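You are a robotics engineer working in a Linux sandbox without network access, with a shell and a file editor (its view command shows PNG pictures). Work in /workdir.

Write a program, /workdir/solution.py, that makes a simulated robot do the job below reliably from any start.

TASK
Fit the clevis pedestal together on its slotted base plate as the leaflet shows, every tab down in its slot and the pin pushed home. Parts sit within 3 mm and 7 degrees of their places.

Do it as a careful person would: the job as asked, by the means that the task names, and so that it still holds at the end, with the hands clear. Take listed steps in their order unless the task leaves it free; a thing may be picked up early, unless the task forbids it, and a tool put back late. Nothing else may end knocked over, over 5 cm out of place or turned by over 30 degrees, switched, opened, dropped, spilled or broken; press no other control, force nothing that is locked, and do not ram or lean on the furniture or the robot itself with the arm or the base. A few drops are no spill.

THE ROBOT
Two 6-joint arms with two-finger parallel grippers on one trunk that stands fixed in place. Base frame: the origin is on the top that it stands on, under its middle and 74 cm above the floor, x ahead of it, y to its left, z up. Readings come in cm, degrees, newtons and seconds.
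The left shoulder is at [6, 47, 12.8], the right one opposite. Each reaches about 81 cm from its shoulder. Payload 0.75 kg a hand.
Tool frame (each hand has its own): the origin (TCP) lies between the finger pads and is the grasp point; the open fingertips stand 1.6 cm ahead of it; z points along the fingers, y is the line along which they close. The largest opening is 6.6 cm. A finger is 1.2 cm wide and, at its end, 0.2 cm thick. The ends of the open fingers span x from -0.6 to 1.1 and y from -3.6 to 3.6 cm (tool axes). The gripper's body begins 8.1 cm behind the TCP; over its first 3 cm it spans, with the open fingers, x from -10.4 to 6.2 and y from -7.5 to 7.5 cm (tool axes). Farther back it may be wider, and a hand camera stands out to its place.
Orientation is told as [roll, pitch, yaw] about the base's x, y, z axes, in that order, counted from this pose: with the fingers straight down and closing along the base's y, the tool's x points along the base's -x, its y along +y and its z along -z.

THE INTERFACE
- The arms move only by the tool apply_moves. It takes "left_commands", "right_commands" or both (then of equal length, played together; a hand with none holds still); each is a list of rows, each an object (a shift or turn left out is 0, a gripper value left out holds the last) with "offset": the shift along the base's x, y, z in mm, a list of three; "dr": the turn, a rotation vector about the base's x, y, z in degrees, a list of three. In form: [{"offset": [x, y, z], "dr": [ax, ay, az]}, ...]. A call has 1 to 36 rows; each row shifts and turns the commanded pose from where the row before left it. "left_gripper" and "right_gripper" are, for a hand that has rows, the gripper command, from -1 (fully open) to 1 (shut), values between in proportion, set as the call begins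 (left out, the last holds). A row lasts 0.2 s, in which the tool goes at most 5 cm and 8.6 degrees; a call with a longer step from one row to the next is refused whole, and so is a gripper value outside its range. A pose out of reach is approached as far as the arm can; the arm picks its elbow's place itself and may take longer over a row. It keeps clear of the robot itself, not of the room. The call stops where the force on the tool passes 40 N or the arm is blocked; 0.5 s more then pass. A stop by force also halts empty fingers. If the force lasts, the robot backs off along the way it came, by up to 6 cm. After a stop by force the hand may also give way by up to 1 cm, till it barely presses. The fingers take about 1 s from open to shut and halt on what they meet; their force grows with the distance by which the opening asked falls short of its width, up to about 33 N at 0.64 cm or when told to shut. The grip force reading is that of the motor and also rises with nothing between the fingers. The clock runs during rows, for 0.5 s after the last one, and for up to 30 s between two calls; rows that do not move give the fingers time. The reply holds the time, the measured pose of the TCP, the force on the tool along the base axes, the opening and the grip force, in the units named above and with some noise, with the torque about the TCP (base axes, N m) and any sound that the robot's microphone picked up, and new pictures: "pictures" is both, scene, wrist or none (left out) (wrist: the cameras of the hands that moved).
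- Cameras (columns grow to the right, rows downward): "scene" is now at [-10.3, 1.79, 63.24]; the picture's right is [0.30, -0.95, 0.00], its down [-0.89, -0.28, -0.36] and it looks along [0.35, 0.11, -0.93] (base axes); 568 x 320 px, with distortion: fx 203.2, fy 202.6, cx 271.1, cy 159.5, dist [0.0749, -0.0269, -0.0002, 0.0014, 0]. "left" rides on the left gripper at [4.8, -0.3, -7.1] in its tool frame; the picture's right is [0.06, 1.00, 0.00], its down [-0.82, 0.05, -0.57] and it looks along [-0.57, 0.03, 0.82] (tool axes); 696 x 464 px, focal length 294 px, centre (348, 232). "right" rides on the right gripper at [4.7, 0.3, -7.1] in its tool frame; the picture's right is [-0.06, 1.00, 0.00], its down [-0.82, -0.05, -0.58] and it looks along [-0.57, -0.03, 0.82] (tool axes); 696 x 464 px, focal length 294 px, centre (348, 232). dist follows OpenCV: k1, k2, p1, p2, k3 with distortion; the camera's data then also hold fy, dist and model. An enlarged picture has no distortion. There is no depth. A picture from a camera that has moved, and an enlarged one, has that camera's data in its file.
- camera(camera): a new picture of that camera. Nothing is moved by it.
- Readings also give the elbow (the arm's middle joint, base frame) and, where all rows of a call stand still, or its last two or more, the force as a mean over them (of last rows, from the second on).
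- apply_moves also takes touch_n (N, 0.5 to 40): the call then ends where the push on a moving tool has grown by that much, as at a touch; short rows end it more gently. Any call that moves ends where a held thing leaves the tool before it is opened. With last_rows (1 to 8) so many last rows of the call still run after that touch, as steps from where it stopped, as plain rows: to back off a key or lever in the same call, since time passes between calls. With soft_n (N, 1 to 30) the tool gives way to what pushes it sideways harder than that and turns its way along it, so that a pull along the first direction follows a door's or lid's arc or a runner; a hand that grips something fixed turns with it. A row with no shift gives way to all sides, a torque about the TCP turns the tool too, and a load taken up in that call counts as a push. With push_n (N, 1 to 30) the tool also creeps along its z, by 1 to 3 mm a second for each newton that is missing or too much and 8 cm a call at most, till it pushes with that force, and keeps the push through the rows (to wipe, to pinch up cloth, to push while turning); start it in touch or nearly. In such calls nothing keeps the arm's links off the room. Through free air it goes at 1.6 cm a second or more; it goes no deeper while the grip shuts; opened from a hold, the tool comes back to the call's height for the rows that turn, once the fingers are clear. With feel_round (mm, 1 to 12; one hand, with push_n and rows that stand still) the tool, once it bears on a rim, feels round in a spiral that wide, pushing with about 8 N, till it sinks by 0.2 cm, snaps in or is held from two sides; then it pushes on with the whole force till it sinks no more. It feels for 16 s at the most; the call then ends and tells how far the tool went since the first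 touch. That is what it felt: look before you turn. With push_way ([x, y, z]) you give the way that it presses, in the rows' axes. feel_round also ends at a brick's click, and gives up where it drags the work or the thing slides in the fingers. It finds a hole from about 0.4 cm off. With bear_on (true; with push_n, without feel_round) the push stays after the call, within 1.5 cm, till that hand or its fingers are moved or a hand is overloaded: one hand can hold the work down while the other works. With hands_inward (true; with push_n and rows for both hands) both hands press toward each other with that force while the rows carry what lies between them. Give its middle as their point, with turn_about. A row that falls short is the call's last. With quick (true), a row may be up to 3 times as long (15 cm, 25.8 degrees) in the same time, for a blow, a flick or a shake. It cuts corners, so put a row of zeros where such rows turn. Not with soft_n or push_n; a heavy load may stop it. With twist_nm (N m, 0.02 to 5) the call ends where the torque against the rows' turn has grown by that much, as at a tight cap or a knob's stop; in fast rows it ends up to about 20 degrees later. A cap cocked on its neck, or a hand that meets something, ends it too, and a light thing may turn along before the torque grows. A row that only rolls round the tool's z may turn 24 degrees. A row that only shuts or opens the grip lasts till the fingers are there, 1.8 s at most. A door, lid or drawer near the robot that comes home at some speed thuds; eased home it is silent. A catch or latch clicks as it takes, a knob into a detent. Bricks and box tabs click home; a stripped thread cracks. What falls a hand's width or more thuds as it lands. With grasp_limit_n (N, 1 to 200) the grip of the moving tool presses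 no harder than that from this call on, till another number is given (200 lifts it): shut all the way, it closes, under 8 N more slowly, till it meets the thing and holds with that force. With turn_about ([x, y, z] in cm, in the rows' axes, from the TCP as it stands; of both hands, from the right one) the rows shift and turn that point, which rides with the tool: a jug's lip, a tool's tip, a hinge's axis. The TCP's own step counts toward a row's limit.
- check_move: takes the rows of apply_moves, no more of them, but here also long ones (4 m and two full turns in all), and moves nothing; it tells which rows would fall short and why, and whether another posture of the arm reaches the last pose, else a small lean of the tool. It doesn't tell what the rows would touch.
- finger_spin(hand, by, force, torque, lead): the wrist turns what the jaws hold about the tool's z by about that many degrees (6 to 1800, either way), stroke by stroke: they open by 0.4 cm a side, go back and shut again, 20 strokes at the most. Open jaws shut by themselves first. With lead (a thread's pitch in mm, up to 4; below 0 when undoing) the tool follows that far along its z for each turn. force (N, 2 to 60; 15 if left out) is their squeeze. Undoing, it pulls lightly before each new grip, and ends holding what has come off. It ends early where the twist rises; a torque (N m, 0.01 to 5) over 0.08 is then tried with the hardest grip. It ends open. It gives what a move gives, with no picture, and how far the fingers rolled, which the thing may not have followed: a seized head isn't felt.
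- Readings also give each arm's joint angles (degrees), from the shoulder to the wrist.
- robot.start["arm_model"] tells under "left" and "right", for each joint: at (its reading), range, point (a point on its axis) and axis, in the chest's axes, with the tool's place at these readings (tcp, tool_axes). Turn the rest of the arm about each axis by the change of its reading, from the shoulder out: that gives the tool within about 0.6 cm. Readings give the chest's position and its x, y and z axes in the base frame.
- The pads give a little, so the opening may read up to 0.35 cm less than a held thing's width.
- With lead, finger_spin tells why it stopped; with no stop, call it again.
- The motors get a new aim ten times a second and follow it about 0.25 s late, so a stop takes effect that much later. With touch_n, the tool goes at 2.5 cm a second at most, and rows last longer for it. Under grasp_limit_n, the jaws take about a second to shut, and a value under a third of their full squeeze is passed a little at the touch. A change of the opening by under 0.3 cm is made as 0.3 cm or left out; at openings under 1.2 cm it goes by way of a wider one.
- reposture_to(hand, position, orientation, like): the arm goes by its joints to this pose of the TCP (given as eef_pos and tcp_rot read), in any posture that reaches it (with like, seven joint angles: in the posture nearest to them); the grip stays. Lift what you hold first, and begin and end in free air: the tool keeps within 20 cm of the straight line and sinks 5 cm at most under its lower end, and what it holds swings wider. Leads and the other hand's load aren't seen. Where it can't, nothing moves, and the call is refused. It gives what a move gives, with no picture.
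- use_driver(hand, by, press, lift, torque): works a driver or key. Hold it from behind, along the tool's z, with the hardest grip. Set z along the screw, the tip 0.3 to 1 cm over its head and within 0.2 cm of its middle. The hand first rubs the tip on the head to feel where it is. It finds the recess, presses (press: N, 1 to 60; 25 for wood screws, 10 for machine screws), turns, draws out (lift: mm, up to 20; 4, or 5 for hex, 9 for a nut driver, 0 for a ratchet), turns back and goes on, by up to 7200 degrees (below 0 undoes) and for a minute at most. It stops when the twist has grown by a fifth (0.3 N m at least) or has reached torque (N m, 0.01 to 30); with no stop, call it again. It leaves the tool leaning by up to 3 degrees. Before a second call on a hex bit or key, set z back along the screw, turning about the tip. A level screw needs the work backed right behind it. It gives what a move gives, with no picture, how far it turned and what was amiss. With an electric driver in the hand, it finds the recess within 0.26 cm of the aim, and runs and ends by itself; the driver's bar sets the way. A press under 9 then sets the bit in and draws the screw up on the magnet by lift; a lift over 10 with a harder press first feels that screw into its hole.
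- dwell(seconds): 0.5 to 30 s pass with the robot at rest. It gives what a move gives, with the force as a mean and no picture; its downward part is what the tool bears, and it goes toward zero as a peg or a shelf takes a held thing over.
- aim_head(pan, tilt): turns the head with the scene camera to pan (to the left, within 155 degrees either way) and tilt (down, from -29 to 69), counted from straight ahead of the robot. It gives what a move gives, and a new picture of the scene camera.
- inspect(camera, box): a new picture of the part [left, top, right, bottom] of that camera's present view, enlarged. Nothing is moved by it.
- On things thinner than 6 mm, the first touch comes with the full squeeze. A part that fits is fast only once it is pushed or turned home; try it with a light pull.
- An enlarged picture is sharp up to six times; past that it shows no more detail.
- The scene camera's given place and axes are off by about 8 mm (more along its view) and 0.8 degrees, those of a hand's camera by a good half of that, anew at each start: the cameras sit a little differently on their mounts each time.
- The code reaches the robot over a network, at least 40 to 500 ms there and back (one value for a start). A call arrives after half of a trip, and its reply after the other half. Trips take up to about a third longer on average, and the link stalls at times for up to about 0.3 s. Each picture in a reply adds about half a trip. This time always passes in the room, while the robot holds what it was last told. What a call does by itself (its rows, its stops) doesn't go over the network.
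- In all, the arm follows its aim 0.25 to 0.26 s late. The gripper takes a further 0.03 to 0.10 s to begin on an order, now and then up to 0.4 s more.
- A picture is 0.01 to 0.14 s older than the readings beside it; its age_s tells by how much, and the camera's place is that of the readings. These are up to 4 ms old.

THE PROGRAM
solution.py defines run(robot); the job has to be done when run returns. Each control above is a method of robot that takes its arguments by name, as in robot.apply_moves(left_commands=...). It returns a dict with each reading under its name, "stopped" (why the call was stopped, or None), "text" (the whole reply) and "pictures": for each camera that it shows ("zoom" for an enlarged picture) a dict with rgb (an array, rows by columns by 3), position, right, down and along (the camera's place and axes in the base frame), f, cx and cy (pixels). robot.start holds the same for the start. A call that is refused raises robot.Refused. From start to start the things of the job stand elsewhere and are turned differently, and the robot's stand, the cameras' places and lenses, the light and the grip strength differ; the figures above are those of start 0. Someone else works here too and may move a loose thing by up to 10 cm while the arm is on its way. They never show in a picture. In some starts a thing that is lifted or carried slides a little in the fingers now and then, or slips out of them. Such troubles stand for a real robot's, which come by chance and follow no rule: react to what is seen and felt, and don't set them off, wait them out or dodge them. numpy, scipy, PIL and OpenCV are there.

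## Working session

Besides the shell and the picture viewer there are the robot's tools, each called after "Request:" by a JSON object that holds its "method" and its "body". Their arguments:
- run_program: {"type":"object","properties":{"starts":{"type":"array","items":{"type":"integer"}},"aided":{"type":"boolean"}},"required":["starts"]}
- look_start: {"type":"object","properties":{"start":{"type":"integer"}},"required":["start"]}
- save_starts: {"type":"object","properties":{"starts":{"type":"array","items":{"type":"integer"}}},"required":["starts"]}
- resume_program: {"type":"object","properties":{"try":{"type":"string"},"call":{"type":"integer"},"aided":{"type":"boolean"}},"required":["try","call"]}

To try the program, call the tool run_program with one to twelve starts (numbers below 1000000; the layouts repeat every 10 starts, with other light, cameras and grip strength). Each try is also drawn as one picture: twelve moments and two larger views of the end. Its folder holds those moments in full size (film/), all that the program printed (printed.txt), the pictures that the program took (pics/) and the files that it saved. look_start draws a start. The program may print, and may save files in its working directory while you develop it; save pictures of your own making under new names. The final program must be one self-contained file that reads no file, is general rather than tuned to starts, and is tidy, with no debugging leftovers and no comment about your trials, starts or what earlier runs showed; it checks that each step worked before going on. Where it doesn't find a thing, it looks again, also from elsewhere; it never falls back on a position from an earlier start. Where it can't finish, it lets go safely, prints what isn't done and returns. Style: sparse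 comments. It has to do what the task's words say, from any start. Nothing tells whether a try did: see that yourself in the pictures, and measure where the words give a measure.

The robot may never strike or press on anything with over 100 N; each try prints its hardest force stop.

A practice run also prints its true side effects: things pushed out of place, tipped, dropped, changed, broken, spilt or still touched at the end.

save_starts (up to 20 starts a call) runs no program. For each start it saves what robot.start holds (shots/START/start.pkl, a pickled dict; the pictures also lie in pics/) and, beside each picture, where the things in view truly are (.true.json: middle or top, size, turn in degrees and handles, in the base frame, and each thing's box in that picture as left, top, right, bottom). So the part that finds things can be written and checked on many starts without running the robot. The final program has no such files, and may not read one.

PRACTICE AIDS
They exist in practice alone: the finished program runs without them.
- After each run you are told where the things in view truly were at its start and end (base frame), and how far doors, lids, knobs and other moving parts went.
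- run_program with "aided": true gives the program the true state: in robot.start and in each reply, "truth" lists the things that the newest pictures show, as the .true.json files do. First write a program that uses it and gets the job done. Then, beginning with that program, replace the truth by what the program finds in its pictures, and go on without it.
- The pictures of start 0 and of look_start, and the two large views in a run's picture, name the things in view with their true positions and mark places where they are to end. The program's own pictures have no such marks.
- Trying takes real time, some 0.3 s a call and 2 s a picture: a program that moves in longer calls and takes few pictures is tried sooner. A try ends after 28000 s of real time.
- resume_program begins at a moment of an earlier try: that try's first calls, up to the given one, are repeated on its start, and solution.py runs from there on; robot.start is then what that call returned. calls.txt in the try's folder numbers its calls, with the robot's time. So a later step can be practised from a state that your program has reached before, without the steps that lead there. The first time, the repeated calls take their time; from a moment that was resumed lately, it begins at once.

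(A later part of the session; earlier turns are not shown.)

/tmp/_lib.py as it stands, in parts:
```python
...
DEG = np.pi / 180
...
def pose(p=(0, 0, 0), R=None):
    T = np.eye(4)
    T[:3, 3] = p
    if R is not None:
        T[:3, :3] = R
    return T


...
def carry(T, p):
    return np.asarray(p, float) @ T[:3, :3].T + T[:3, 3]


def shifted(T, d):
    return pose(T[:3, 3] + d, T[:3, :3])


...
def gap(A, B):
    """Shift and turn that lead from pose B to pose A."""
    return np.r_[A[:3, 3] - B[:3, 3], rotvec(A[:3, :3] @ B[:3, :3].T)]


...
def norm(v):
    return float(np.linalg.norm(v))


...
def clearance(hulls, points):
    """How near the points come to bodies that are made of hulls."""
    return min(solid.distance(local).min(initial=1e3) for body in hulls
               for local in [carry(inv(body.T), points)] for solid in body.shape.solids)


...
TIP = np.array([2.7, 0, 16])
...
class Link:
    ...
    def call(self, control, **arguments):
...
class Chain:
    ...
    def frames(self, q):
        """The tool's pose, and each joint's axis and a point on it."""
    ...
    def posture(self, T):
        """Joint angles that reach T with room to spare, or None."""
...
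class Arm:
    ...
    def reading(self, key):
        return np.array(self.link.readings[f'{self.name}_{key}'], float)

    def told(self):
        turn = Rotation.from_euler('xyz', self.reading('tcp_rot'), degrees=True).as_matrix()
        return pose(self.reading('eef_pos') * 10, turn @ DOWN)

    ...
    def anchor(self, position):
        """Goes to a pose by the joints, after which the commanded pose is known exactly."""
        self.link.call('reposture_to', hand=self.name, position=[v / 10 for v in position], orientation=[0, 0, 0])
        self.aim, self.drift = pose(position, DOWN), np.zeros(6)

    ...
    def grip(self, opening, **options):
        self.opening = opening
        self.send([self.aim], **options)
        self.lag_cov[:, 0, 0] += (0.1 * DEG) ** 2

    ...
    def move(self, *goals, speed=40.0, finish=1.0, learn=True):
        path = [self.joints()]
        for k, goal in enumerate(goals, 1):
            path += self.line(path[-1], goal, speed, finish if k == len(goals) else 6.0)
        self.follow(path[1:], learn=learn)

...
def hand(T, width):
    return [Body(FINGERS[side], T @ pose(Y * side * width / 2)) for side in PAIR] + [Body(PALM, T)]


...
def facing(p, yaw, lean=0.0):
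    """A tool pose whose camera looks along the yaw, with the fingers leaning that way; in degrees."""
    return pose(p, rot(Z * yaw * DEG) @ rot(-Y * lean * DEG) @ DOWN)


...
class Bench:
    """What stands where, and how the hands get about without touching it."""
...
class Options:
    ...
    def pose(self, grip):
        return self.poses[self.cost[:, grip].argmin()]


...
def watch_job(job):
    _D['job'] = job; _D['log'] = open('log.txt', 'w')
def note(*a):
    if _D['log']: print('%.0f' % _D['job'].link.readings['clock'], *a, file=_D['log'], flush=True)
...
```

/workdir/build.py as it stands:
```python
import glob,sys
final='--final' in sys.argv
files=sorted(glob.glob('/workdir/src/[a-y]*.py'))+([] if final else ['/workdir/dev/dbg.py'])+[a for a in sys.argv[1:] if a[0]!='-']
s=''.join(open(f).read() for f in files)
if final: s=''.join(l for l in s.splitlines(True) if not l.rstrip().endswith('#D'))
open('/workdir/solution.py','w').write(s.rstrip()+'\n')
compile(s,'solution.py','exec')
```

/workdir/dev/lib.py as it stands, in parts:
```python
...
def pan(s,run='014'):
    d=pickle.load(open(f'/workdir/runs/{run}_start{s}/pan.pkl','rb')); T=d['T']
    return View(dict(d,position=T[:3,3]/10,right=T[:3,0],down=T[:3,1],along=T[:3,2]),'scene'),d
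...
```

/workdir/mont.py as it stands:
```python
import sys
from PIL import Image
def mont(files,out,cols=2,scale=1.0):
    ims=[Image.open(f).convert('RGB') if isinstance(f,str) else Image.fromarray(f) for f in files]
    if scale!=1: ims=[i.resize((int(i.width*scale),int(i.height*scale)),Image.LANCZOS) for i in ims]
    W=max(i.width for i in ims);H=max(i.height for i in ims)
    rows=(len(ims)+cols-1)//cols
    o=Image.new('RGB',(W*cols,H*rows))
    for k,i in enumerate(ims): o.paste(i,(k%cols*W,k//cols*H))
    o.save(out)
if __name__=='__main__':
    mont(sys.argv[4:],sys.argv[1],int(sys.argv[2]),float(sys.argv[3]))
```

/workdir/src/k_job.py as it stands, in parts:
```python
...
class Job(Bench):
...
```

```bash
cd /workdir; grep -v register runs/015_start3/log.txt | cut -c1-190 | head -90; grep register runs/015_start3/log.txt | head -16;  grep -E "grasp|spot" runs/015_start2/log.txt | tail -7
```

```text
56 == long web | r tip[ 0.  0. 29.] at[ 142. -174.   56.] z[-0.    0.01 -1.  ] face0 | r tip[ 0.  0. 29.] at[125.  11.  51.] z[ 0.  0. -1.] face82
83   spot 0.72 239 [-1.79  0.81  3.93  0.78  1.2  -0.04]
85   spot 0.79 264 [-0.75 -1.47  0.39 -1.5   0.49 -0.03]
91   grasp right 4.699999999999999 32.3 [-0.42 -0.24  0.37 -0.07 -0.11 -0.11]
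99   look [0.69 0.88] 693 [-1.99 -0.07  4.2   0.09 -1.42 -0.14] base [142.55   6.07  82.58]
106     at [ 0.85 -1.97  5.09 -0.04 -0.05 -0.04] [-0.9  0.6  9.8]
106     at [ 0.85 -1.97  5.09 -0.04 -0.05 -0.04] [-0.9  0.6  9.8]
107   look [0.7  0.88] 694 [ 0.04 -0.04 -0.78  0.04 -0.07  0.1 ] base [142.49   6.09  82.54]
114     at [ 0.35  0.53  4.85  0.08 -0.2  -0.01] [ 0.4 -1.   5.1]
131     feel None
131     at [ 1.29  0.56 -0.09  0.15 -1.1  -0.15] [-0.1  6.3  6.2]
133     at [ 0.79  0.32  0.49  0.06 -1.09 -0.15] [-1.3 -3.6 -3.9]
137   examine [0.79 0.89] 687 off 0.26 askew 0.2 [ 0.26 -0.12 -0.08]
137 == long web | r tip[ 0.  0. 29.] at[ 142. -219.   56.] z[-0.  0. -1.] face0 | r tip[ 0.  0. 29.] at[161.   6.  51.] z[ 0.  0. -1.] face82
147   spot 0.80 188 [ 1.   -1.27  0.2  -0.27  0.23  0.27]
150   spot 0.78 181 [ 0.23  0.    0.06 -0.1  -0.34  0.03]
158   grasp right 4.9 33.1 [-1.54  5.4   7.98  0.09  0.12  0.03]
166   look [0.72 0.87] 673 [ 0.17 -0.13 -1.37  0.06 -0.41  0.01] base [142.09   6.11  82.1 ]
173     at [-0.54  0.47  2.05  0.02 -0.05 -0.27] [ 0.5  0.7 -0.3]
174     at [-0.45  0.6  -0.32  0.1  -0.16 -0.1 ] [-0.9  2.8  6.2]
178   examine [0.8  0.87] 680 off 0.41 askew 0.2 [-0.23  0.34 -0.13]
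178 == cross web | r tip[ 2.  0. 33.] at[ 141. -264.   60.] z[-0.  0. -1.] face0 | r tip[ 2.  0. 33.] at[137. -38.  55.] z[ 0.  0. -1.] face-8
190   spot 0.92 151 [-0.69 -1.1   2.8  -0.19  1.68  0.17]
193   spot 0.94 134 [ 0.48  0.02 -1.2   0.15 -0.43  0.21]
195 TROUBLE stopped in row 6 (right hand): the force on the tool passed its limit at 48 N (the readings are from after the stop); the commanded pose is now the measured one
205 search []
205 == cross web | r tip[ 2.  0. 33.] at[ 141. -265.   62.] z[-0.02 -0.   -1.  ] face1 | r tip[ 2.  0. 33.] at[137. -39.  55.] z[ 0.  0. -1.] face-8
220   spot 0.75 172 [ 2.48 -5.39 -0.97 -2.75  0.86 -0.12]
223   spot 0.69 124 [ 0.03 -0.   -1.45 -0.2  -0.1   0.14]
227   grasp right 4.6000000000000005 32.6 [-0.46 -0.22  0.6   0.12 -0.14  0.16]
234   look [0.75 0.85] 478 [ 2.9   0.05 -1.39 -0.28 -2.06  0.12] base [142.91   5.43  82.14]
242     at [-0.76  0.16 46.1   0.2   0.19 -0.11] [0.7 0.5 0.4]
246     at [-0.08  0.26 21.05  0.    0.08  0.02] [ 0.1  1.4 -0.3]
249     at [-0.11  0.55  1.89  0.11 -0.02  0.02] [-0.7  1.3  0.8]
250     at [ 0.08  0.53 -0.41  0.1  -0.01 -0.01] [-1.4  0.4  7.9]
255   examine [0.76 0.83] 401 off 0.48 askew 0.8 [-0.72 -0.06 -0.13]
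255 == cross web | r tip[ 2.  0. 33.] at[ 141. -309.   60.] z[-0.  0. -1.] face0 | r tip[ 2.  0. 33.] at[144.   5.  55.] z[ 0.  0. -1.] face-8
264   spot 0.77 196 [-1.98 -0.46  8.99  0.45  1.    0.31]
266   spot 0.91 208 [ 1.33 -1.38 -0.16 -1.48  0.18 -0.29]
273   grasp right 4.4 33.1 [ 0.74  0.8   0.6   0.06 -0.13  0.18]
280   look [0.72 0.82] 442 [-2.25 -0.04  7.89 -0.4  -1.5  -0.07] base [143.05   5.55  82.18]
289     at [ 0.91 -2.05 48.86 -0.11 -0.36 -0.  ] [0.7 0.6 0.6]
289     at [ 0.91 -2.05 48.86 -0.11 -0.36 -0.  ] [0.7 0.6 0.6]
290   look [0.72 0.83] 461 [ 0.17  0.14 -0.76 -0.06  0.01 -0.12] base [143.06   5.17  82.19]
297     at [ 1.57 -0.79 49.16 -0.11 -0.49  0.11] [0.7 0.1 0.8]
297     at [ 1.57 -0.79 49.16 -0.11 -0.49  0.11] [0.7 0.1 0.8]
299   look [0.73 0.82] 461 [-0.01 -0.11 -0.16  0.18 -0.    0.03] base [142.86   5.17  82.23]
305     at [ 0.04  0.07 47.49 -0.01 -0.09 -0.05] [-0.1  1.2 -0.5]
310     at [ 0.39  0.42 22.51  0.02 -0.2   0.07] [-0.4  0.2  0.1]
310     at [ 0.39  0.42 22.51  0.02 -0.2   0.07] [-0.4  0.2  0.1]
313   look [0.7  0.82] 455 [-0.32  0.05  0.21  0.08 -0.    0.11] base [142.81   5.14  82.24]
320     at [-1.07 -0.33 44.24 -0.23  0.19  0.12] [ 0.   1.  -0.8]
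324     at [-0.35  0.16 19.55 -0.2  -0.01  0.04] [-1.1  0.6  0.2]
327     at [ 0.08  0.21  0.87 -0.16 -0.22  0.14] [0.3 0.5 0.1]
327     at [ 0.08  0.21  0.87 -0.16 -0.22  0.14] [0.3 0.5 0.1]
328     at [ 0.36  0.53  0.19 -0.06 -0.22  0.14] [-1.6  0.9  7.9]
332   examine [0.75 0.83] 389 off 0.33 askew 0.6 [-0.45 -0.21 -0.09]
332 == cross web | r tip[ 2.  0. 33.] at[ 141. -354.   60.] z[-0.  0. -1.] face0 | r tip[ 2.  0. 33.] at[150.  50.  55.] z[ 0.  0. -1.] face-8
343   spot 0.85 201 [-0.24 -2.92  6.78 -1.22  1.65 -0.2 ]
345   spot 0.83 192 [ 0.04  1.61 -1.84  1.68  0.14  0.6 ]
353   grasp right 0.0 23.3 [-2.85  3.29 18.39 -2.28 -2.15  0.15]
356 TROUBLE the fingers missed the cross web
365 search []
365 == cross web | r tip[ 2.  0. 33.] at[ 142. -356.   65.] z[-0.03  0.01 -1.  ] face1 | r tip[ 2.  0. 33.] at[150.  50.  55.] z[ 0.  0. -1.] face-8
381   spot 0.80 200 [-0.46 -0.74  5.3  -0.26  0.93 -0.17]
384   spot 0.81 195 [-0.34  0.4   0.14 -0.02  0.12  0.11]
393   grasp right 0.0 25.2 [-3.33  2.09 19.54 -2.29 -1.99  0.46]
397 TROUBLE the fingers missed the cross web
406 search []
406 == cross web | r tip[ 2.  0. 33.] at[ 142. -356.   71.] z[-0.05  0.01 -1.  ] face1 | r tip[ 2.  0. 33.] at[150.  50.  55.] z[ 0.  0. -1.] face-8
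422   spot 0.80 197 [ 1.09 -0.32 -1.8   0.13 -0.63 -0.02]
425   spot 0.82 198 [-0.79  0.42  0.17 -0.05  0.25  0.05]
435   grasp right 0.0 25.9 [-2.44  2.2  19.35 -2.57 -2.16  0.49]
438 TROUBLE the fingers missed the cross web
5    register scene 0.75 350 [-0.17  0.04  0.61  0.88 -0.49  0.1 ]
16    register left 0.85 353 [-0.66 -0.71  0.46 -1.35  1.84  0.18]
21    register left 0.78 443 [ 0.55  0.49 -0.35 -0.35  0.07  0.33]
28    register left 0.84 371 [-0.38  0.62  0.91 -0.98 -0.25  1.16]
38    register right 0.83 363 [ 1.07 -0.33  0.26 -0.95 -0.98  0.41]
43    register right 0.76 429 [-1.19 -0.11 -0.38  0.56  0.02  0.22]
50    register right 0.75 339 [-1.64 -1.28 -1.23  0.26  0.61  0.6 ]
56    register scene 0.75 352 [ 0.01 -0.01 -0.06  0.32 -0.21 -0.02]
99    register right 0.80 293 [-0.73  0.38  0.48  0.53  0.08  0.1 ]
99    register left 0.85 500 [-0.12 -0.15  0.64 -0.52  1.07  0.86]
107    register right 0.79 304 [ 0.27  0.17 -0.28  0.51  0.74 -0.22]
107    register left 0.92 549 [-0.29 -0.11 -0.04 -0.19  0.43  0.65]
137    register right 0.76 278 [ 0.37 -0.01  0.43  0.4   0.62 -1.33]
137    register left 0.93 568 [-0.82 -0.09 -0.03 -0.26  0.4   0.52]
166    register right 0.80 429 [-0.14 -0.12 -0.56 -0.49  0.17  0.03]
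166    register left 0.88 585 [-0.08  0.4   0.07 -0.41  0.24  0.03]
362   grasp right 0.0 24.6 [ 7.15 -0.69 39.25  1.87  2.5   0.61]
403   spot 0.87 114 [ 3.35  1.14  0.01  0.26 -0.73  0.04]
407   spot 0.85 124 [-0.56 -0.53 -0.97  0.04  0.12 -0.06]
421   grasp right 0.0 25.1 [ 8.75 -0.76 41.05  2.17  2.72  0.69]
463   spot 0.86 111 [ 5.46  0.6   0.87  0.06 -0.59 -0.02]
466   spot 0.86 111 [ 0.16 -0.3  -1.03 -0.05  0.03 -0.01]
480   grasp right 0.0 24.9 [ 5.26 -3.02 41.44  2.69  2.15  1.02]
```

```bash
cd /workdir/runs/015_start3 && python ../../mont.py ../../pics/m.png 2 1.2 d0083_spot.jpg d0085_spot.jpg d0264_spot.jpg d0266_spot.jpg; ls pics | wc -l
```

```text
232
```

View /workdir/pics/m.png

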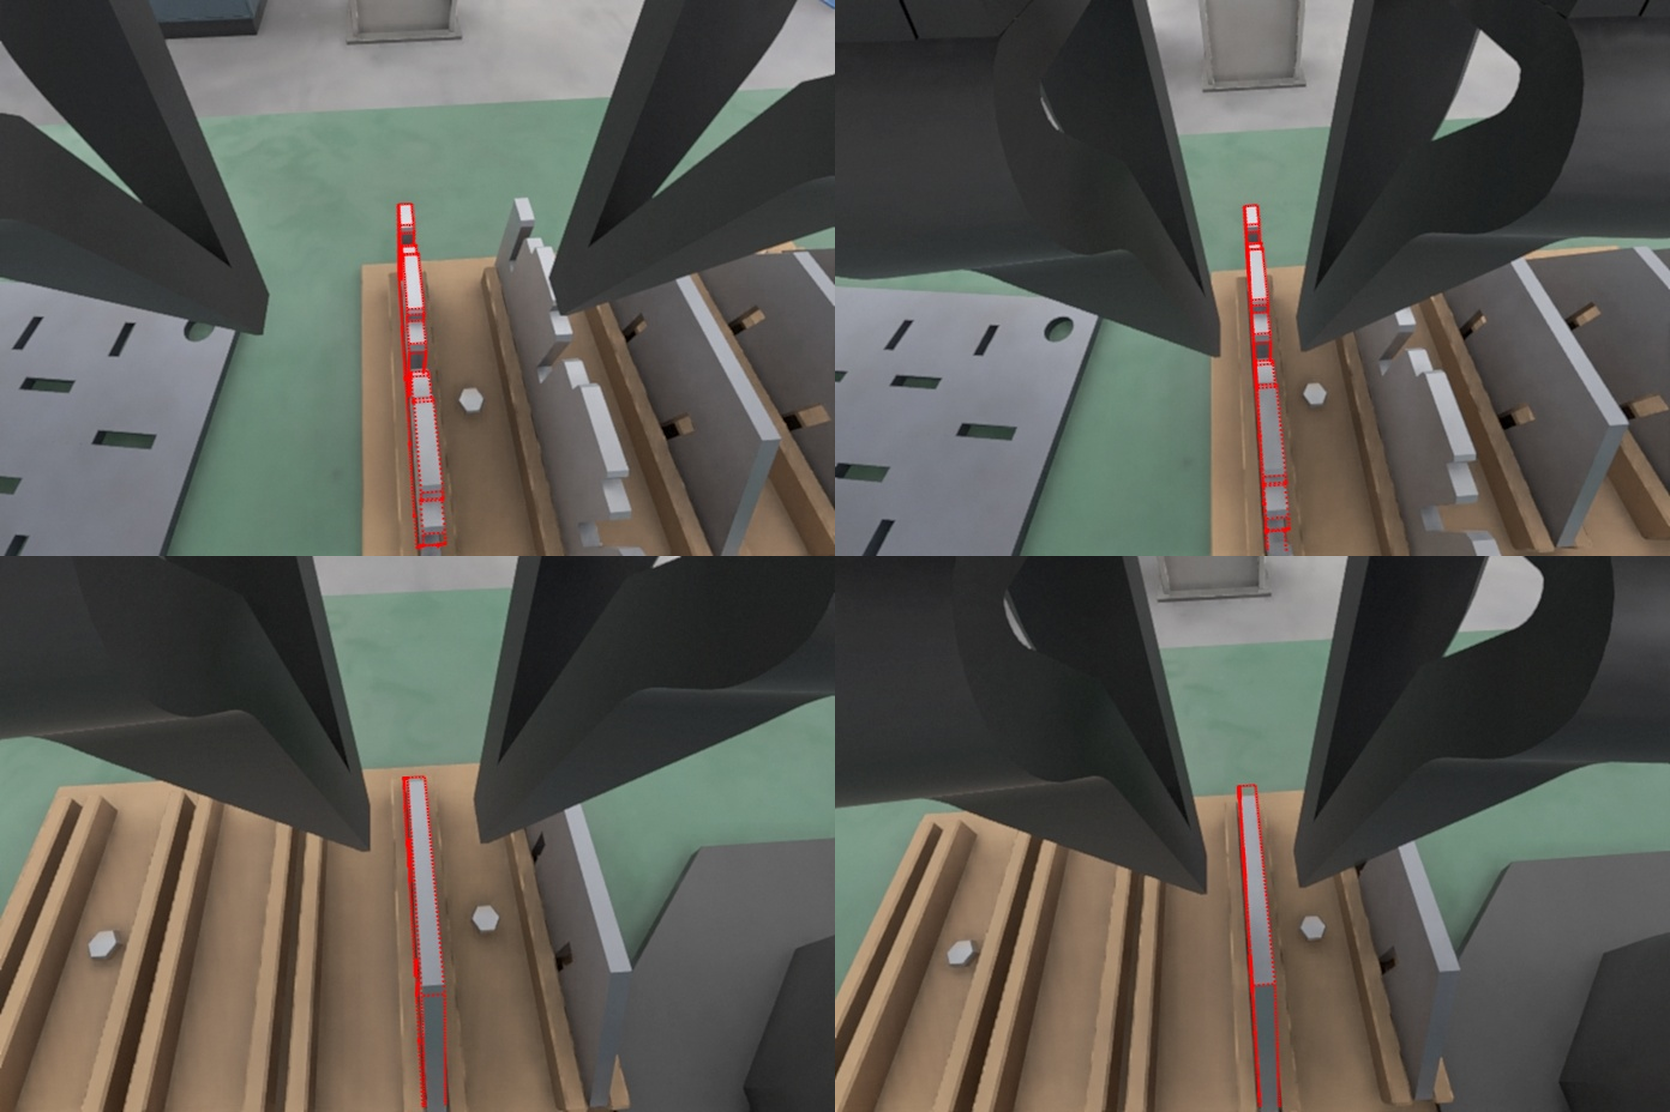

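```bash
cd /workdir && cat > dev/x_self.py <<'E'
def run(robot):
    job=Job(robot); watch_job(job); L,R=job.arms
    for a in job.arms: a.anchor([300,320*a.side,200])
    rng=np.random.default_rng(0); data=[]; seen=set()
    for k in range(500):
        T=facing((rng.uniform(-20,220),rng.uniform(-440,-250),rng.uniform(20,160)),rng.uniform(-60,160),rng.choice([0,0,-15,-30,15]))
        q=R.chain.posture(T)
        if q is None: continue
        g=gap(T,R.aim); r=job.link.call('check_move',right_commands=[{'offset':g[:3].tolist(),'dr':(g[3:]/DEG).tolist()}])
        data.append((T,q,r['text'])); key=''.join(c for c in r['text'] if c.isalpha())
        if key not in seen: seen.add(key); note(T[:3,3],q/DEG,{k:v for k,v in r.items()})
    pickle.dump(data,open('self.pkl','wb'))
    for p in ([150,-30,90],[170,0,60]):
        R.move(facing(p,80,10)); a=R.told(); c=job.link.readings['clock']
        r=job.link.call('reposture_to',hand='right',position=(a[:3,3]/10+[0,0,.5]).tolist(),orientation=R.reading('tcp_rot').tolist()); note(gap(R.told(),a),r['clock']-c,r['stopped']); R.aim=shifted(a,5*Z)
E
python build.py dev/x_self.py
```

```text
(no output)
```

Request:
{"method": "run_program", "body": {"starts": [3], "aided": true}}

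```text
start 3: the program ran to its end; ended at 74 s after 398 calls; force stops 0; side effects: none; picture: runs/016_start3/film.png
truly, at the start (base frame, cm): slotted base plate middle [14.4, 0.1, 0.3], turned 82.0 degrees; long web middle [14.0, -18.0, 3.7], turned -180.0 degrees; end gusset middle [6.0, 17.7, 3.1], turned 180.0 degrees; clevis lug middle [6.0, 26.8, 3.2], turned -180.0 degrees; long web middle [14.0, -22.5, 3.7], turned -180.0 degrees; end gusset middle [6.0, 22.2, 3.1], turned 180.0 degrees; clevis lug middle [6.0, 31.3, 3.2], turned -180.0 degrees; cross web middle [14.0, -27.0, 3.4], turned -180.0 degrees; cross web middle [14.0, -31.5, 3.4], turned -180.0 degrees; cross web middle [14.0, -36.0, 3.4], turned -180.0 degrees; threaded boss middle [24.8, 14.4, 1.0], turned 91.0 degrees; threaded boss middle [28.2, 21.5, 1.0], turned 101.0 degrees; threaded boss middle [28.6, 26.0, 1.0], turned 109.0 degrees; threaded boss middle [31.3, 31.8, 1.0], turned 77.0 degrees; top plate middle [14.6, 21.9, 2.1], turned 92.0 degrees; clevis pin middle [15.0, 34.0, 2.2], turned 90.0 degrees
truly, at the end (base frame, cm): slotted base plate middle [14.4, 0.1, 0.3], turned 82.0 degrees; long web middle [14.0, -18.0, 3.7], turned -180.0 degrees; end gusset middle [6.0, 17.7, 3.1], turned 180.0 degrees; clevis lug middle [6.0, 26.8, 3.2], turned -180.0 degrees; long web middle [14.0, -22.5, 3.7], turned -180.0 degrees; end gusset middle [6.0, 22.2, 3.1], turned 180.0 degrees; clevis lug middle [6.0, 31.3, 3.2], turned -180.0 degrees; cross web middle [14.0, -27.0, 3.4], turned -180.0 degrees; cross web middle [14.0, -31.5, 3.4], turned -180.0 degrees; cross web middle [14.0, -36.0, 3.4], turned -180.0 degrees; threaded boss middle [24.8,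 14.4, 1.0], turned 91.0 degrees; threaded boss middle [28.2, 21.5, 1.0], turned 101.0 degrees; threaded boss middle [28.6, 26.0, 1.0], turned 109.0 degrees; threaded boss middle [31.3, 31.8, 1.0], turned 77.0 degrees; top plate middle [14.6, 21.9, 2.1], turned 92.0 degrees; clevis pin middle [15.0, 34.0, 2.2], turned 90.0 degrees
```

```bash
cd /workdir && cut -c1-520 runs/016_start3/log.txt | head -20
```

```text
3 [ 199.06 -324.74  122.13] [ 41.8  -37.54 144.43   5.29  58.94 -20.01] {'stopped': None, 'text': 'every row is in reach', 'every row is in reach': '', 'truth': [{'name': 'slotted base plate', 'centre': [14.4, 0.1, 0.3], 'size': [19.0, 13.0, 0.6], 'yaw': 82.0, 'tilt': 0, 'foot_top_z': [0.0, 0.6]}, {'name': 'long web', 'centre': [14.0, -18.0, 3.7], 'size': [12.0, 0.5, 6.1], 'yaw': -180.0, 'tilt': 0, 'foot_top_z': [0.6, 6.7]}, {'name': 'end gusset', 'centre': [6.0, 17.7, 3.1], 'size': [4.0, 0.5, 4.9], 'yaw': 180.0, '
3 [  51.93 -359.69   23.96] [ 94.17 -35.8  163.28   0.05  52.48 126.76] {'stopped': None, 'text': "right hand would fall short: row 1 (row 1: the arm would meet the robot's body; short by 11.8 cm and 12.0 degrees; no clear posture reaches the last pose from here)", 'right hand would fall short': "row 1 (row 1: the arm would meet the robot's body; short by 11.8 cm and 12.0 degrees; no clear posture reaches the last pose from here)", 'truth': [{'name': 'slotted base plate', 'centre': [14.4, 0.1, 0.3], 'size': [19.0, 
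3 [  -7.51 -363.14   47.79] [122.24 -36.02 157.85   0.02  58.12 162.23] {'stopped': None, 'text': "right hand would fall short: row 1 (row 1: the arm would meet the robot's body; short by 13.3 cm and 15.0 degrees; no clear posture reaches the last pose from here; it does with the tool turned by [-19.0, -23.0, 0.0] degrees about the base axes)", 'right hand would fall short': "row 1 (row 1: the arm would meet the robot's body; short by 13.3 cm and 15.0 degrees; no clear posture reaches the last pose from here; it do
3 [  -4.91 -302.08   32.29] [111.1  -19.59 151.07   0.06  48.52  84.1 ] {'stopped': None, 'text': "right hand would fall short: row 1 (row 1: the arm would meet the robot's body; short by 7.3 cm and 6.0 degrees; another posture of the arm reaches the last pose)", 'right hand would fall short': "row 1 (row 1: the arm would meet the robot's body; short by 7.3 cm and 6.0 degrees; another posture of the arm reaches the last pose)", 'truth': [{'name': 'slotted base plate', 'centre': [14.4, 0.1, 0.3], 'size': [19.0, 13.0
70 [-0.6  -2.4  -0.9  -0.01  0.   -0.  ] 0.9000000000000057 None
74 [-0.2  -2.2  -0.8  -0.01  0.    0.  ] 0.8999999999999915 None
```

```bash
cd /workdir && python - <<'E'
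exec(open('/workdir/dev/lib.py').read())
D=pickle.load(open('runs/016_start3/self.pkl','rb'))
v,d=pan(3); r=type('F',(),{'start':d['start']})(); b=Bench(r); R=b.arms[1]
print(R.chain.points, R.chain.wrist)
rows=[]
for T,q,t in D:
    _,ax,pts=R.chain.frames(q); sh,el=pts[1],pts[2]
    line=np.vstack([np.linspace(sh,el,30)]); foot=np.linspace(pts[0]*[1,1,0],pts[0]*[1,1,0]+[0,0,128],10)
    H=hand(T,66)
    rows.append([t.startswith('every'),'no clear' in t,clearance(H,line),clearance(H,foot),norm((carry(T,R.chain.wrist)-sh)[:2]),q[2]/DEG,*T[:3,3],q[5]/DEG])
rows=np.array(rows)
ok=rows[rows[:,0]>0]; bad=rows[rows[:,1]>0]; print(len(ok),len(bad),len(rows))
for k in(2,3,4,5): print(k,np.percentile(ok[:,k],[0,2,10,50,98,100]),np.percentile(bad[:,k],[0,2,50,90,98,100]))
m=np.minimum(bad[:,2],bad[:,3]); print(bad[np.argsort(-m)[:10]]); m=np.minimum(ok[:,2],ok[:,3]); print(ok[np.argsort(m)[:10]])
for p in([141,-309,60],[141,-354,60],[141,-354,100],[60,313,60],[60,268,60]):
  for lean in(0,-15,-30):
    A=b.arms[p[1]<0]; T=facing(p,0,lean); q=A.chain.posture(T); _,ax,pts=A.chain.frames(q); print(p,lean,clearance(hand(T,66),np.linspace(pts[1],pts[2],30)))
E
```

```text
[[  60.  -470.2   80.1]
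 [  60.  -470.2  128.1]
 [ 100.1 -470.1  431.4]
 [ 299.1 -469.6  411.6]
 [ 398.6 -469.4  401.7]
 [ 396.4 -469.6  297. ]] [  -0.03   -0.   -199.74]
285 101 392
2 [ 33.07  49.34  63.73  98.1  161.61 184.51] [15.89 17.84 51.44 70.21 79.15 83.12]
3 [ 34.05  51.3   70.55 100.67 167.23 184.51] [17.84 23.67 50.37 71.09 78.33 83.12]
4 [110.33 117.91 137.94 196.46 293.47 332.68] [110.78 111.5  145.26 181.05 208.39 225.85]
5 [117.58 124.63 130.49 140.95 154.55 158.15] [141.39 143.67 152.76 159.57 162.15 163.28]
[[   0.      1.     83.12   83.12  168.87  150.75  177.37 -348.8    52.53  -70.43]
 [   0.      1.     78.75   78.75  193.39  148.84    9.86 -322.91   57.97   39.36]
 [   0.      1.     75.59   75.59  151.64  148.76  180.13 -377.65   86.93   91.5 ]
 [   0.      1.     74.44   74.44  155.87  150.58  130.64 -331.26   69.77   74.76]
 [   0.      1.     73.59   73.59  149.71  155.19   19.09 -319.31   47.92  103.08]
 [   0.      1.     73.27   73.27  152.    157.59   -5.01 -333.88   22.57  114.18]
 [   0.      1.     80.     72.84  225.85  143.39   65.53 -339.63   51.71   -9.88]
 [   0.      1.     79.15   71.99  214.01  146.09  149.77 -371.57   46.13  -19.71]
 [   0.      1.     71.09   71.09  147.27  147.66  173.95 -376.89   98.28   87.04]
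 [   0.      1.     70.21   70.21  148.18  154.39    1.51 -334.05   49.55   80.57]]
[[   1.      0.     33.07   34.05  148.03  142.22   27.92 -433.46  158.18    3.75]
 [   1.      0.     38.07   38.09  116.92  151.52  197.6  -437.46  104.52   77.11]
 [   1.      0.     41.45   46.36  166.17  146.61  119.28 -383.25  114.08   32.91]
 [   1.      0.     44.88   49.91  130.69  149.99  149.51 -402.43  103.81 -125.2 ]
 [   1.      0.     46.26   60.89  126.16  148.32   48.82 -396.46  117.34    3.15]
 [   1.      0.     46.63   49.48  135.93  150.18  136.63 -387.97  118.37  -49.53]
 [   1.      0.     50.62   48.93  134.43  144.3    60.84 -375.22  135.45   31.74]
 [   1.      0.     51.87   51.96  128.69  148.6    63.44 -329.5   133.84   69.02]
 [   1.      0.     54.3    54.3   148.53  148.59  150.61 -352.53   91.05  -61.32]
 [   1.      0.     54.62   55.18  130.11  148.52   90.58 -317.64  113.32  105.14]]
[141, -309, 60] 0 85.19999999999999
[141, -309, 60] -15 85.19999999999999
[141, -309, 60] -30 83.5485599503064
[141, -354, 60] 0 41.0
[141, -354, 60] -15 55.86556890089619
[141, -354, 60] -30 64.19805770653952
[141, -354, 100] 0 44.19581368049165
[141, -354, 100] -15 55.7593634776845
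[141, -354, 100] -30 69.10763941602568
[60, 313, 60] 0 80.80000000000001
[60, 313, 60] -15 80.79999999999995
[60, 313, 60] -30 80.80000000000001
[60, 268, 60] 0 125.80000000000001
[60, 268, 60] -15 125.80000000000001
[60, 268, 60] -30 124.4168141172081
```

```bash
cd /workdir && cat > dev/t_self.py <<'E'
exec(open('/workdir/dev/lib.py').read())
D=pickle.load(open('runs/016_start3/self.pkl','rb'))
v,d=pan(3); r=type('F',(),{'start':d['start']})(); b=Bench(r); R=b.arms[1]
def rz(T,A=R,w=66):
    c=np.vstack([x.cloud for x in hand(T,w)]); return np.c_[np.linalg.norm(c[:,:2]-A.chain.shoulder[:2],axis=1),c[:,2]]
data=[(rz(T),t.startswith('every'),T,q) for T,q,t in D if t.startswith('every') or 'no clear' in t]
ok=np.vstack([c for c,o,_,_ in data if o])
prof=[]
for z in range(0,240,10):
    m=ok[(ok[:,1]>=z)&(ok[:,1]<z+10),0]; prof.append(m.min() if len(m) else 0)
print(np.array(prof).round())
from scipy.optimize import differential_evolution as de
zs=[0,30,60,90,120,150,170,200]
def f(p,c): return (c[:,0]-np.interp(c[:,1],zs,p)).min()
data=[(c[(c[:,0]<150)&(c[:,1]<230)],o,T,q) for c,o,T,q in data]; data=[x for x in data if len(x[0])]
y=np.array([1 if o else -1 for _,o,_,_ in data])
res=de(lambda p:np.log1p(np.exp(-y*np.array([f(p,c) for c,*_ in data])/2)).sum(),[(0,130)]*8,maxiter=40,popsize=8,seed=0,polish=False)
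print(res.x,res.fun); m=np.array([f(res.x,c) for c,*_ in data])
for k in np.argsort(m*y)[:6]: print(y[k],m[k],data[k][2][:3,3],data[k][3]/DEG)
for p in([141,-309,60],[141,-360,60],[60,313,60]):
  for lean in(15,0,-15,-22,-30):
    A=b.arms[p[1]<0]; print(p,lean,[round(f(res.x,rz(facing(p,yw,lean*s),A,21))) for yw,s in((0,1),(180,-1))])
E
python dev/t_self.py
```

```text
[129. 130. 141. 131. 130. 122. 117. 111.  79.  69.  67.  66.  60.  58.  41.  46.  50.  44.  35.  31.  34.  35.  35.  35.]
[ 82.4  121.62 124.93  94.51  42.96  16.57  32.56  20.99] 50.59439469530517
1 -17.575624213969192 [ 149.51 -402.43  103.81] [  14.16  -41.36  149.99   12.87   79.66 -125.2 ]
-1 10.013016540175414 [  30.35 -321.03   89.57] [101.24 -35.03 148.32   0.04  66.68 119.98]
-1 9.82370179618762 [ 181.89 -385.51   92.99] [ 55.1  -36.62 149.89 -16.05  69.05 -78.21]
1 -9.20188122508003 [ 119.28 -383.25  114.08] [ 20.89 -31.29 146.61  17.54  89.49  32.91]
-1 8.947675859455046 [ 173.95 -376.89   98.28] [ 39.31 -37.13 147.66   0.05  69.47  87.04]
1 -7.91522131886974 [ 205.1  -421.99   20.69] [ 18.39 -23.39 156.93   0.01  46.49   7.3 ]
[141, -309, 60] 15 [36, 37]
[141, -309, 60] 0 [39, 40]
[141, -309, 60] -15 [39, 40]
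[141, -309, 60] -22 [38, 40]
[141, -309, 60] -30 [38, 39]
[141, -360, 60] 15 [-7, -7]
[141, -360, 60] 0 [-5, -2]
[141, -360, 60] -15 [-5, -2]
[141, -360, 60] -22 [-6, -2]
[141, -360, 60] -30 [-6, -3]
[60, 313, 60] 15 [14, 14]
[60, 313, 60] 0 [14, 14]
[60, 313, 60] -15 [14, 14]
[60, 313, 60] -22 [14, 14]
[60, 313, 60] -30 [13, 13]
```

```bash
cd /workdir && cat > dev/x_self.py <<'E'
import re
def run(robot):
    job=Job(robot); watch_job(job); L,R=job.arms
    for a in job.arms: a.anchor([300,320*a.side,200])
    def ask(A,T):
        rows=[]; P=A.aim
        for Q in (pose(P[:3,3],T[:3,:3]),T):
            g=gap(Q,P); P=Q; rows.append({'offset':g[:3].tolist(),'dr':(g[3:]/DEG).tolist()})
        t=job.link.call('check_move',**{A.name+'_commands':rows})['text']
        return ' ok ' if t.startswith('every') else re.findall(r'short by ([\d.]+)',t)[-1]+('!' if 'no clear' in t else '?')
    for op in(66,21):
      R.grip(op); L.grip(op)
      for x,z in((0,33),(0,20),(0,38),(12,33),(20,30),(33,15),(-12,33)):
        note(op,x,z,*[ask(R,facing((140+x,-360,11.5+z),0,ln)@pose(-TIP)) for ln in(30,15,0,-15,-22,-30,-45)],'|',*[ask(R,facing((140+x,-360,11.5+z),179,-ln)@pose(-TIP)) for ln in(30,15,0,-15,-22,-30,-45)])
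      note('y',*[ask(R,facing((140,y,44.5),0,0)@pose(-TIP)) for y in range(-310,-361,-5)])
      note('lug',*[ask(L,facing((60,y,38.5),0,0)@pose(-TIP)) for y in range(298,340,5)])
      note('pin',*[ask(L,facing((150,y,17),-90,0)@pose(-TIP)) for y in range(300,371,10)])
E
python build.py dev/x_self.py
```

```text
(no output)
```

Request:
{"method": "run_program", "body": {"starts": [3], "aided": true}}

```text
start 3: the program ran to its end; ended at 46 s after 258 calls; force stops 0; side effects: none; picture: runs/017_start3/film.png
truly, at the start (base frame, cm): slotted base plate middle [14.4, 0.1, 0.3], turned 82.0 degrees; long web middle [14.0, -18.0, 3.7], turned -180.0 degrees; end gusset middle [6.0, 17.7, 3.1], turned 180.0 degrees; clevis lug middle [6.0, 26.8, 3.2], turned -180.0 degrees; long web middle [14.0, -22.5, 3.7], turned -180.0 degrees; end gusset middle [6.0, 22.2, 3.1], turned 180.0 degrees; clevis lug middle [6.0, 31.3, 3.2], turned -180.0 degrees; cross web middle [14.0, -27.0, 3.4], turned -180.0 degrees; cross web middle [14.0, -31.5, 3.4], turned -180.0 degrees; cross web middle [14.0, -36.0, 3.4], turned -180.0 degrees; threaded boss middle [24.8, 14.4, 1.0], turned 91.0 degrees; threaded boss middle [28.2, 21.5, 1.0], turned 101.0 degrees; threaded boss middle [28.6, 26.0, 1.0], turned 109.0 degrees; threaded boss middle [31.3, 31.8, 1.0], turned 77.0 degrees; top plate middle [14.6, 21.9, 2.1], turned 92.0 degrees; clevis pin middle [15.0, 34.0, 2.2], turned 90.0 degrees
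truly, at the end (base frame, cm): slotted base plate middle [14.4, 0.1, 0.3], turned 82.0 degrees; long web middle [14.0, -18.0, 3.7], turned -180.0 degrees; end gusset middle [6.0, 17.7, 3.1], turned 180.0 degrees; clevis lug middle [6.0, 26.8, 3.2], turned -180.0 degrees; long web middle [14.0, -22.5, 3.7], turned -180.0 degrees; end gusset middle [6.0, 22.2, 3.1], turned 180.0 degrees; clevis lug middle [6.0, 31.3, 3.2], turned -180.0 degrees; cross web middle [14.0, -27.0, 3.4], turned -180.0 degrees; cross web middle [14.0, -31.5, 3.4], turned -180.0 degrees; cross web middle [14.0, -36.0, 3.4], turned -180.0 degrees; threaded boss middle [24.8, 14.4, 1.0], turned 91.0 degrees; threaded boss middle [28.2, 21.5, 1.0], turned 101.0 degrees; threaded boss middle [28.6, 26.0, 1.0], turned 109.0 degrees; threaded boss middle [31.3, 31.8, 1.0], turned 77.0 degrees; top plate middle [14.6, 21.9, 2.1], turned 92.0 degrees; clevis pin middle [15.0, 34.0, 2.2], turned 90.0 degrees
```

```bash
cd /workdir && cut -c1-220 runs/017_start3/log.txt | head -20
```

```text
4 66 0 33 4.2! 3.7! 3.2! 2.7! 2.3! 1.9! 1.9! | 4.1! 3.6! 3.1! 2.7! 2.4! 2.1! 1.8!
4 66 0 20 5.2! 4.6! 3.7! 3.1! 2.5! 1.9! 1.9! | 5.3! 4.4! 3.8! 3.2! 2.8! 2.5! 1.9!
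4 66 0 38 3.7! 3.4! 2.9! 2.5! 2.2! 1.8! 1.8! | 3.7! 3.3! 2.8! 2.4! 2.2! 2.1! 1.8!
4 66 12 33 3.5! 2.9! 2.2! 1.5! 1.0! 0.5! 0.5! | 3.5! 2.8! 2.2! 1.5! 1.3! 0.9! 0.5!
4 66 20 30 3.2! 2.5! 1.6! 0.8! 0.3!  ok   ok  | 3.3! 2.5! 1.8! 1.0! 0.6!  ok   ok 
4 66 33 15 3.5! 2.5! 1.0!  ok   ok   ok   ok  | 3.9! 2.8! 1.6!  ok   ok   ok   ok 
4 66 -12 33 4.9! 4.6! 4.1! 3.8! 3.5! 3.2! 3.2! | 4.8! 4.3! 3.9! 3.6! 3.5! 3.3! 3.0!
4 y  ok   ok   ok   ok  0.8! 1.3! 1.7! 2.2! 2.5! 2.9! 3.2!
4 lug  ok   ok  1.6! 2.5! 3.1! 3.7! 4.1! 5.0! 6.2!
4 pin  ok   ok   ok   ok   ok  0.7! 2.4! 3.9!
27 21 0 33 2.9! 2.1! 1.5! 0.7!  ok   ok   ok  | 3.2! 1.9! 1.4! 0.7! 0.4!  ok   ok 
27 21 0 20 3.8! 3.0! 2.1! 1.3! 0.5!  ok   ok  | 4.1! 3.0! 2.1! 1.4! 1.0! 0.4!  ok 
27 21 0 38 2.6! 1.8! 1.2! 0.5!  ok   ok   ok  | 2.8! 1.6! 0.9! 0.4!  ok   ok   ok 
27 21 12 33 2.1! 1.5! 0.6!  ok   ok   ok   ok  | 2.6! 1.5! 0.6!  ok   ok   ok   ok 
27 21 20 30 2.0! 1.2!  ok   ok   ok   ok   ok  | 2.3! 1.2!  ok   ok   ok   ok   ok 
27 21 33 15 2.7! 1.4!  ok   ok   ok   ok   ok  | 2.8! 1.6!  ok   ok   ok   ok   ok 
27 21 -12 33 3.5! 2.9! 2.2! 1.5! 1.1! 0.7!  ok  | 3.6! 2.6! 2.0! 1.4! 1.2! 1.0! 0.4!
27 y  ok   ok   ok   ok   ok   ok   ok   ok  0.4! 0.9! 1.5!
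27 lug  ok   ok   ok   ok   ok   ok  0.7! 1.8! 2.5!
27 pin  ok   ok   ok   ok   ok  0.4! 1.4! 2.6!
```

```bash
cd /workdir && cat > dev/t_self.py <<'E'
exec(open('/workdir/dev/lib.py').read())
D=pickle.load(open('runs/016_start3/self.pkl','rb'))
v,d=pan(3); r=type('F',(),{'start':d['start']})(); b=Bench(r); L,R=b.arms
def cl(T,A=R,w=66):
    c=np.vstack([x.cloud for x in hand(T,w)])-A.chain.shoulder*[1,1,0]; c=np.abs(c); return c[(c.max(1)<170)]
data=[(cl(T),t.startswith('every'),T,66) for T,q,t in D if t.startswith('every') or 'no clear' in t]
for l in open('runs/017_start3/log.txt'):
    w=l.replace('|','').split()
    if w[1] in('66','21'):
        op,x,z=map(int,w[1:4])
        for (yw,s,ln),o in zip([(yw,s,ln) for yw,s in((0,1),(179,-1)) for ln in(30,15,0,-15,-22,-30,-45)],w[4:]):
            T=facing((140+x,-360,11.5+z),yw,ln*s)@pose(-TIP); data.append((cl(T,R,op),o=='ok',T,op))
    else:
        Ts={'y':[facing((140,y,44.5),0,0) for y in range(-310,-361,-5)],'lug':[facing((60,y,38.5),0,0) for y in range(298,340,5)],'pin':[facing((150,y,17),-90,0) for y in range(300,371,10)]}[w[1]]
        for T,o in zip(Ts,w[2:]): T=T@pose(-TIP); data.append((cl(T,R if w[1]=='y' else L,op),o=='ok',T,op))
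data=[x for x in data if len(x[0])]
from scipy.optimize import minimize
def f(p,c):
    e=c-p[:3]; return (np.linalg.norm(np.maximum(e,0),axis=1)+np.minimum(e.max(1),0)).min()-p[3]
y=np.array([1 if o else -1 for _,o,_,_ in data])
for m0 in(0,10,20):
  res=minimize(lambda p:np.log1p(np.exp(-y*np.array([f(np.r_[p,m0],c) for c,*_ in data])/1.5)).sum(),np.array([100,100,80])-m0,method='Nelder-Mead',options=dict(maxfev=150))
  print(m0,res.x,res.fun); m=np.array([f(np.r_[res.x,m0],c) for c,*_ in data])
  for k in np.argsort(m*y)[:4]: print('   ',y[k],m[k].round(1),data[k][2][:3,3],data[k][3])
E
python dev/t_self.py
```

```text
0 [86.64 94.89 97.48] 210.54854649560883
    -1 12.5 [  35.42 -412.67  124.85] 66
    1 -11.0 [ 149.51 -402.43  103.81] 66
    -1 10.4 [  65.53 -339.63   51.71] 66
    -1 10.2 [ 185.63 -425.17   73.66] 66
10 [76.4  85.02 89.8 ] 213.5710482759217
    1 -13.4 [ 149.51 -402.43  103.81] 66
    -1 11.3 [ 185.63 -425.17   73.66] 66
    -1 10.6 [  30.35 -321.03   89.57] 66
    -1 10.2 [  65.53 -339.63   51.71] 66
20 [67.96 77.6  80.27] 192.33694279678332
    1 -13.8 [ 149.51 -402.43  103.81] 66
    -1 12.2 [ 185.63 -425.17   73.66] 66
    -1 11.5 [  30.35 -321.03   89.57] 66
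    -1 11.1 [ 181.19 -408.9    92.67] 66
```

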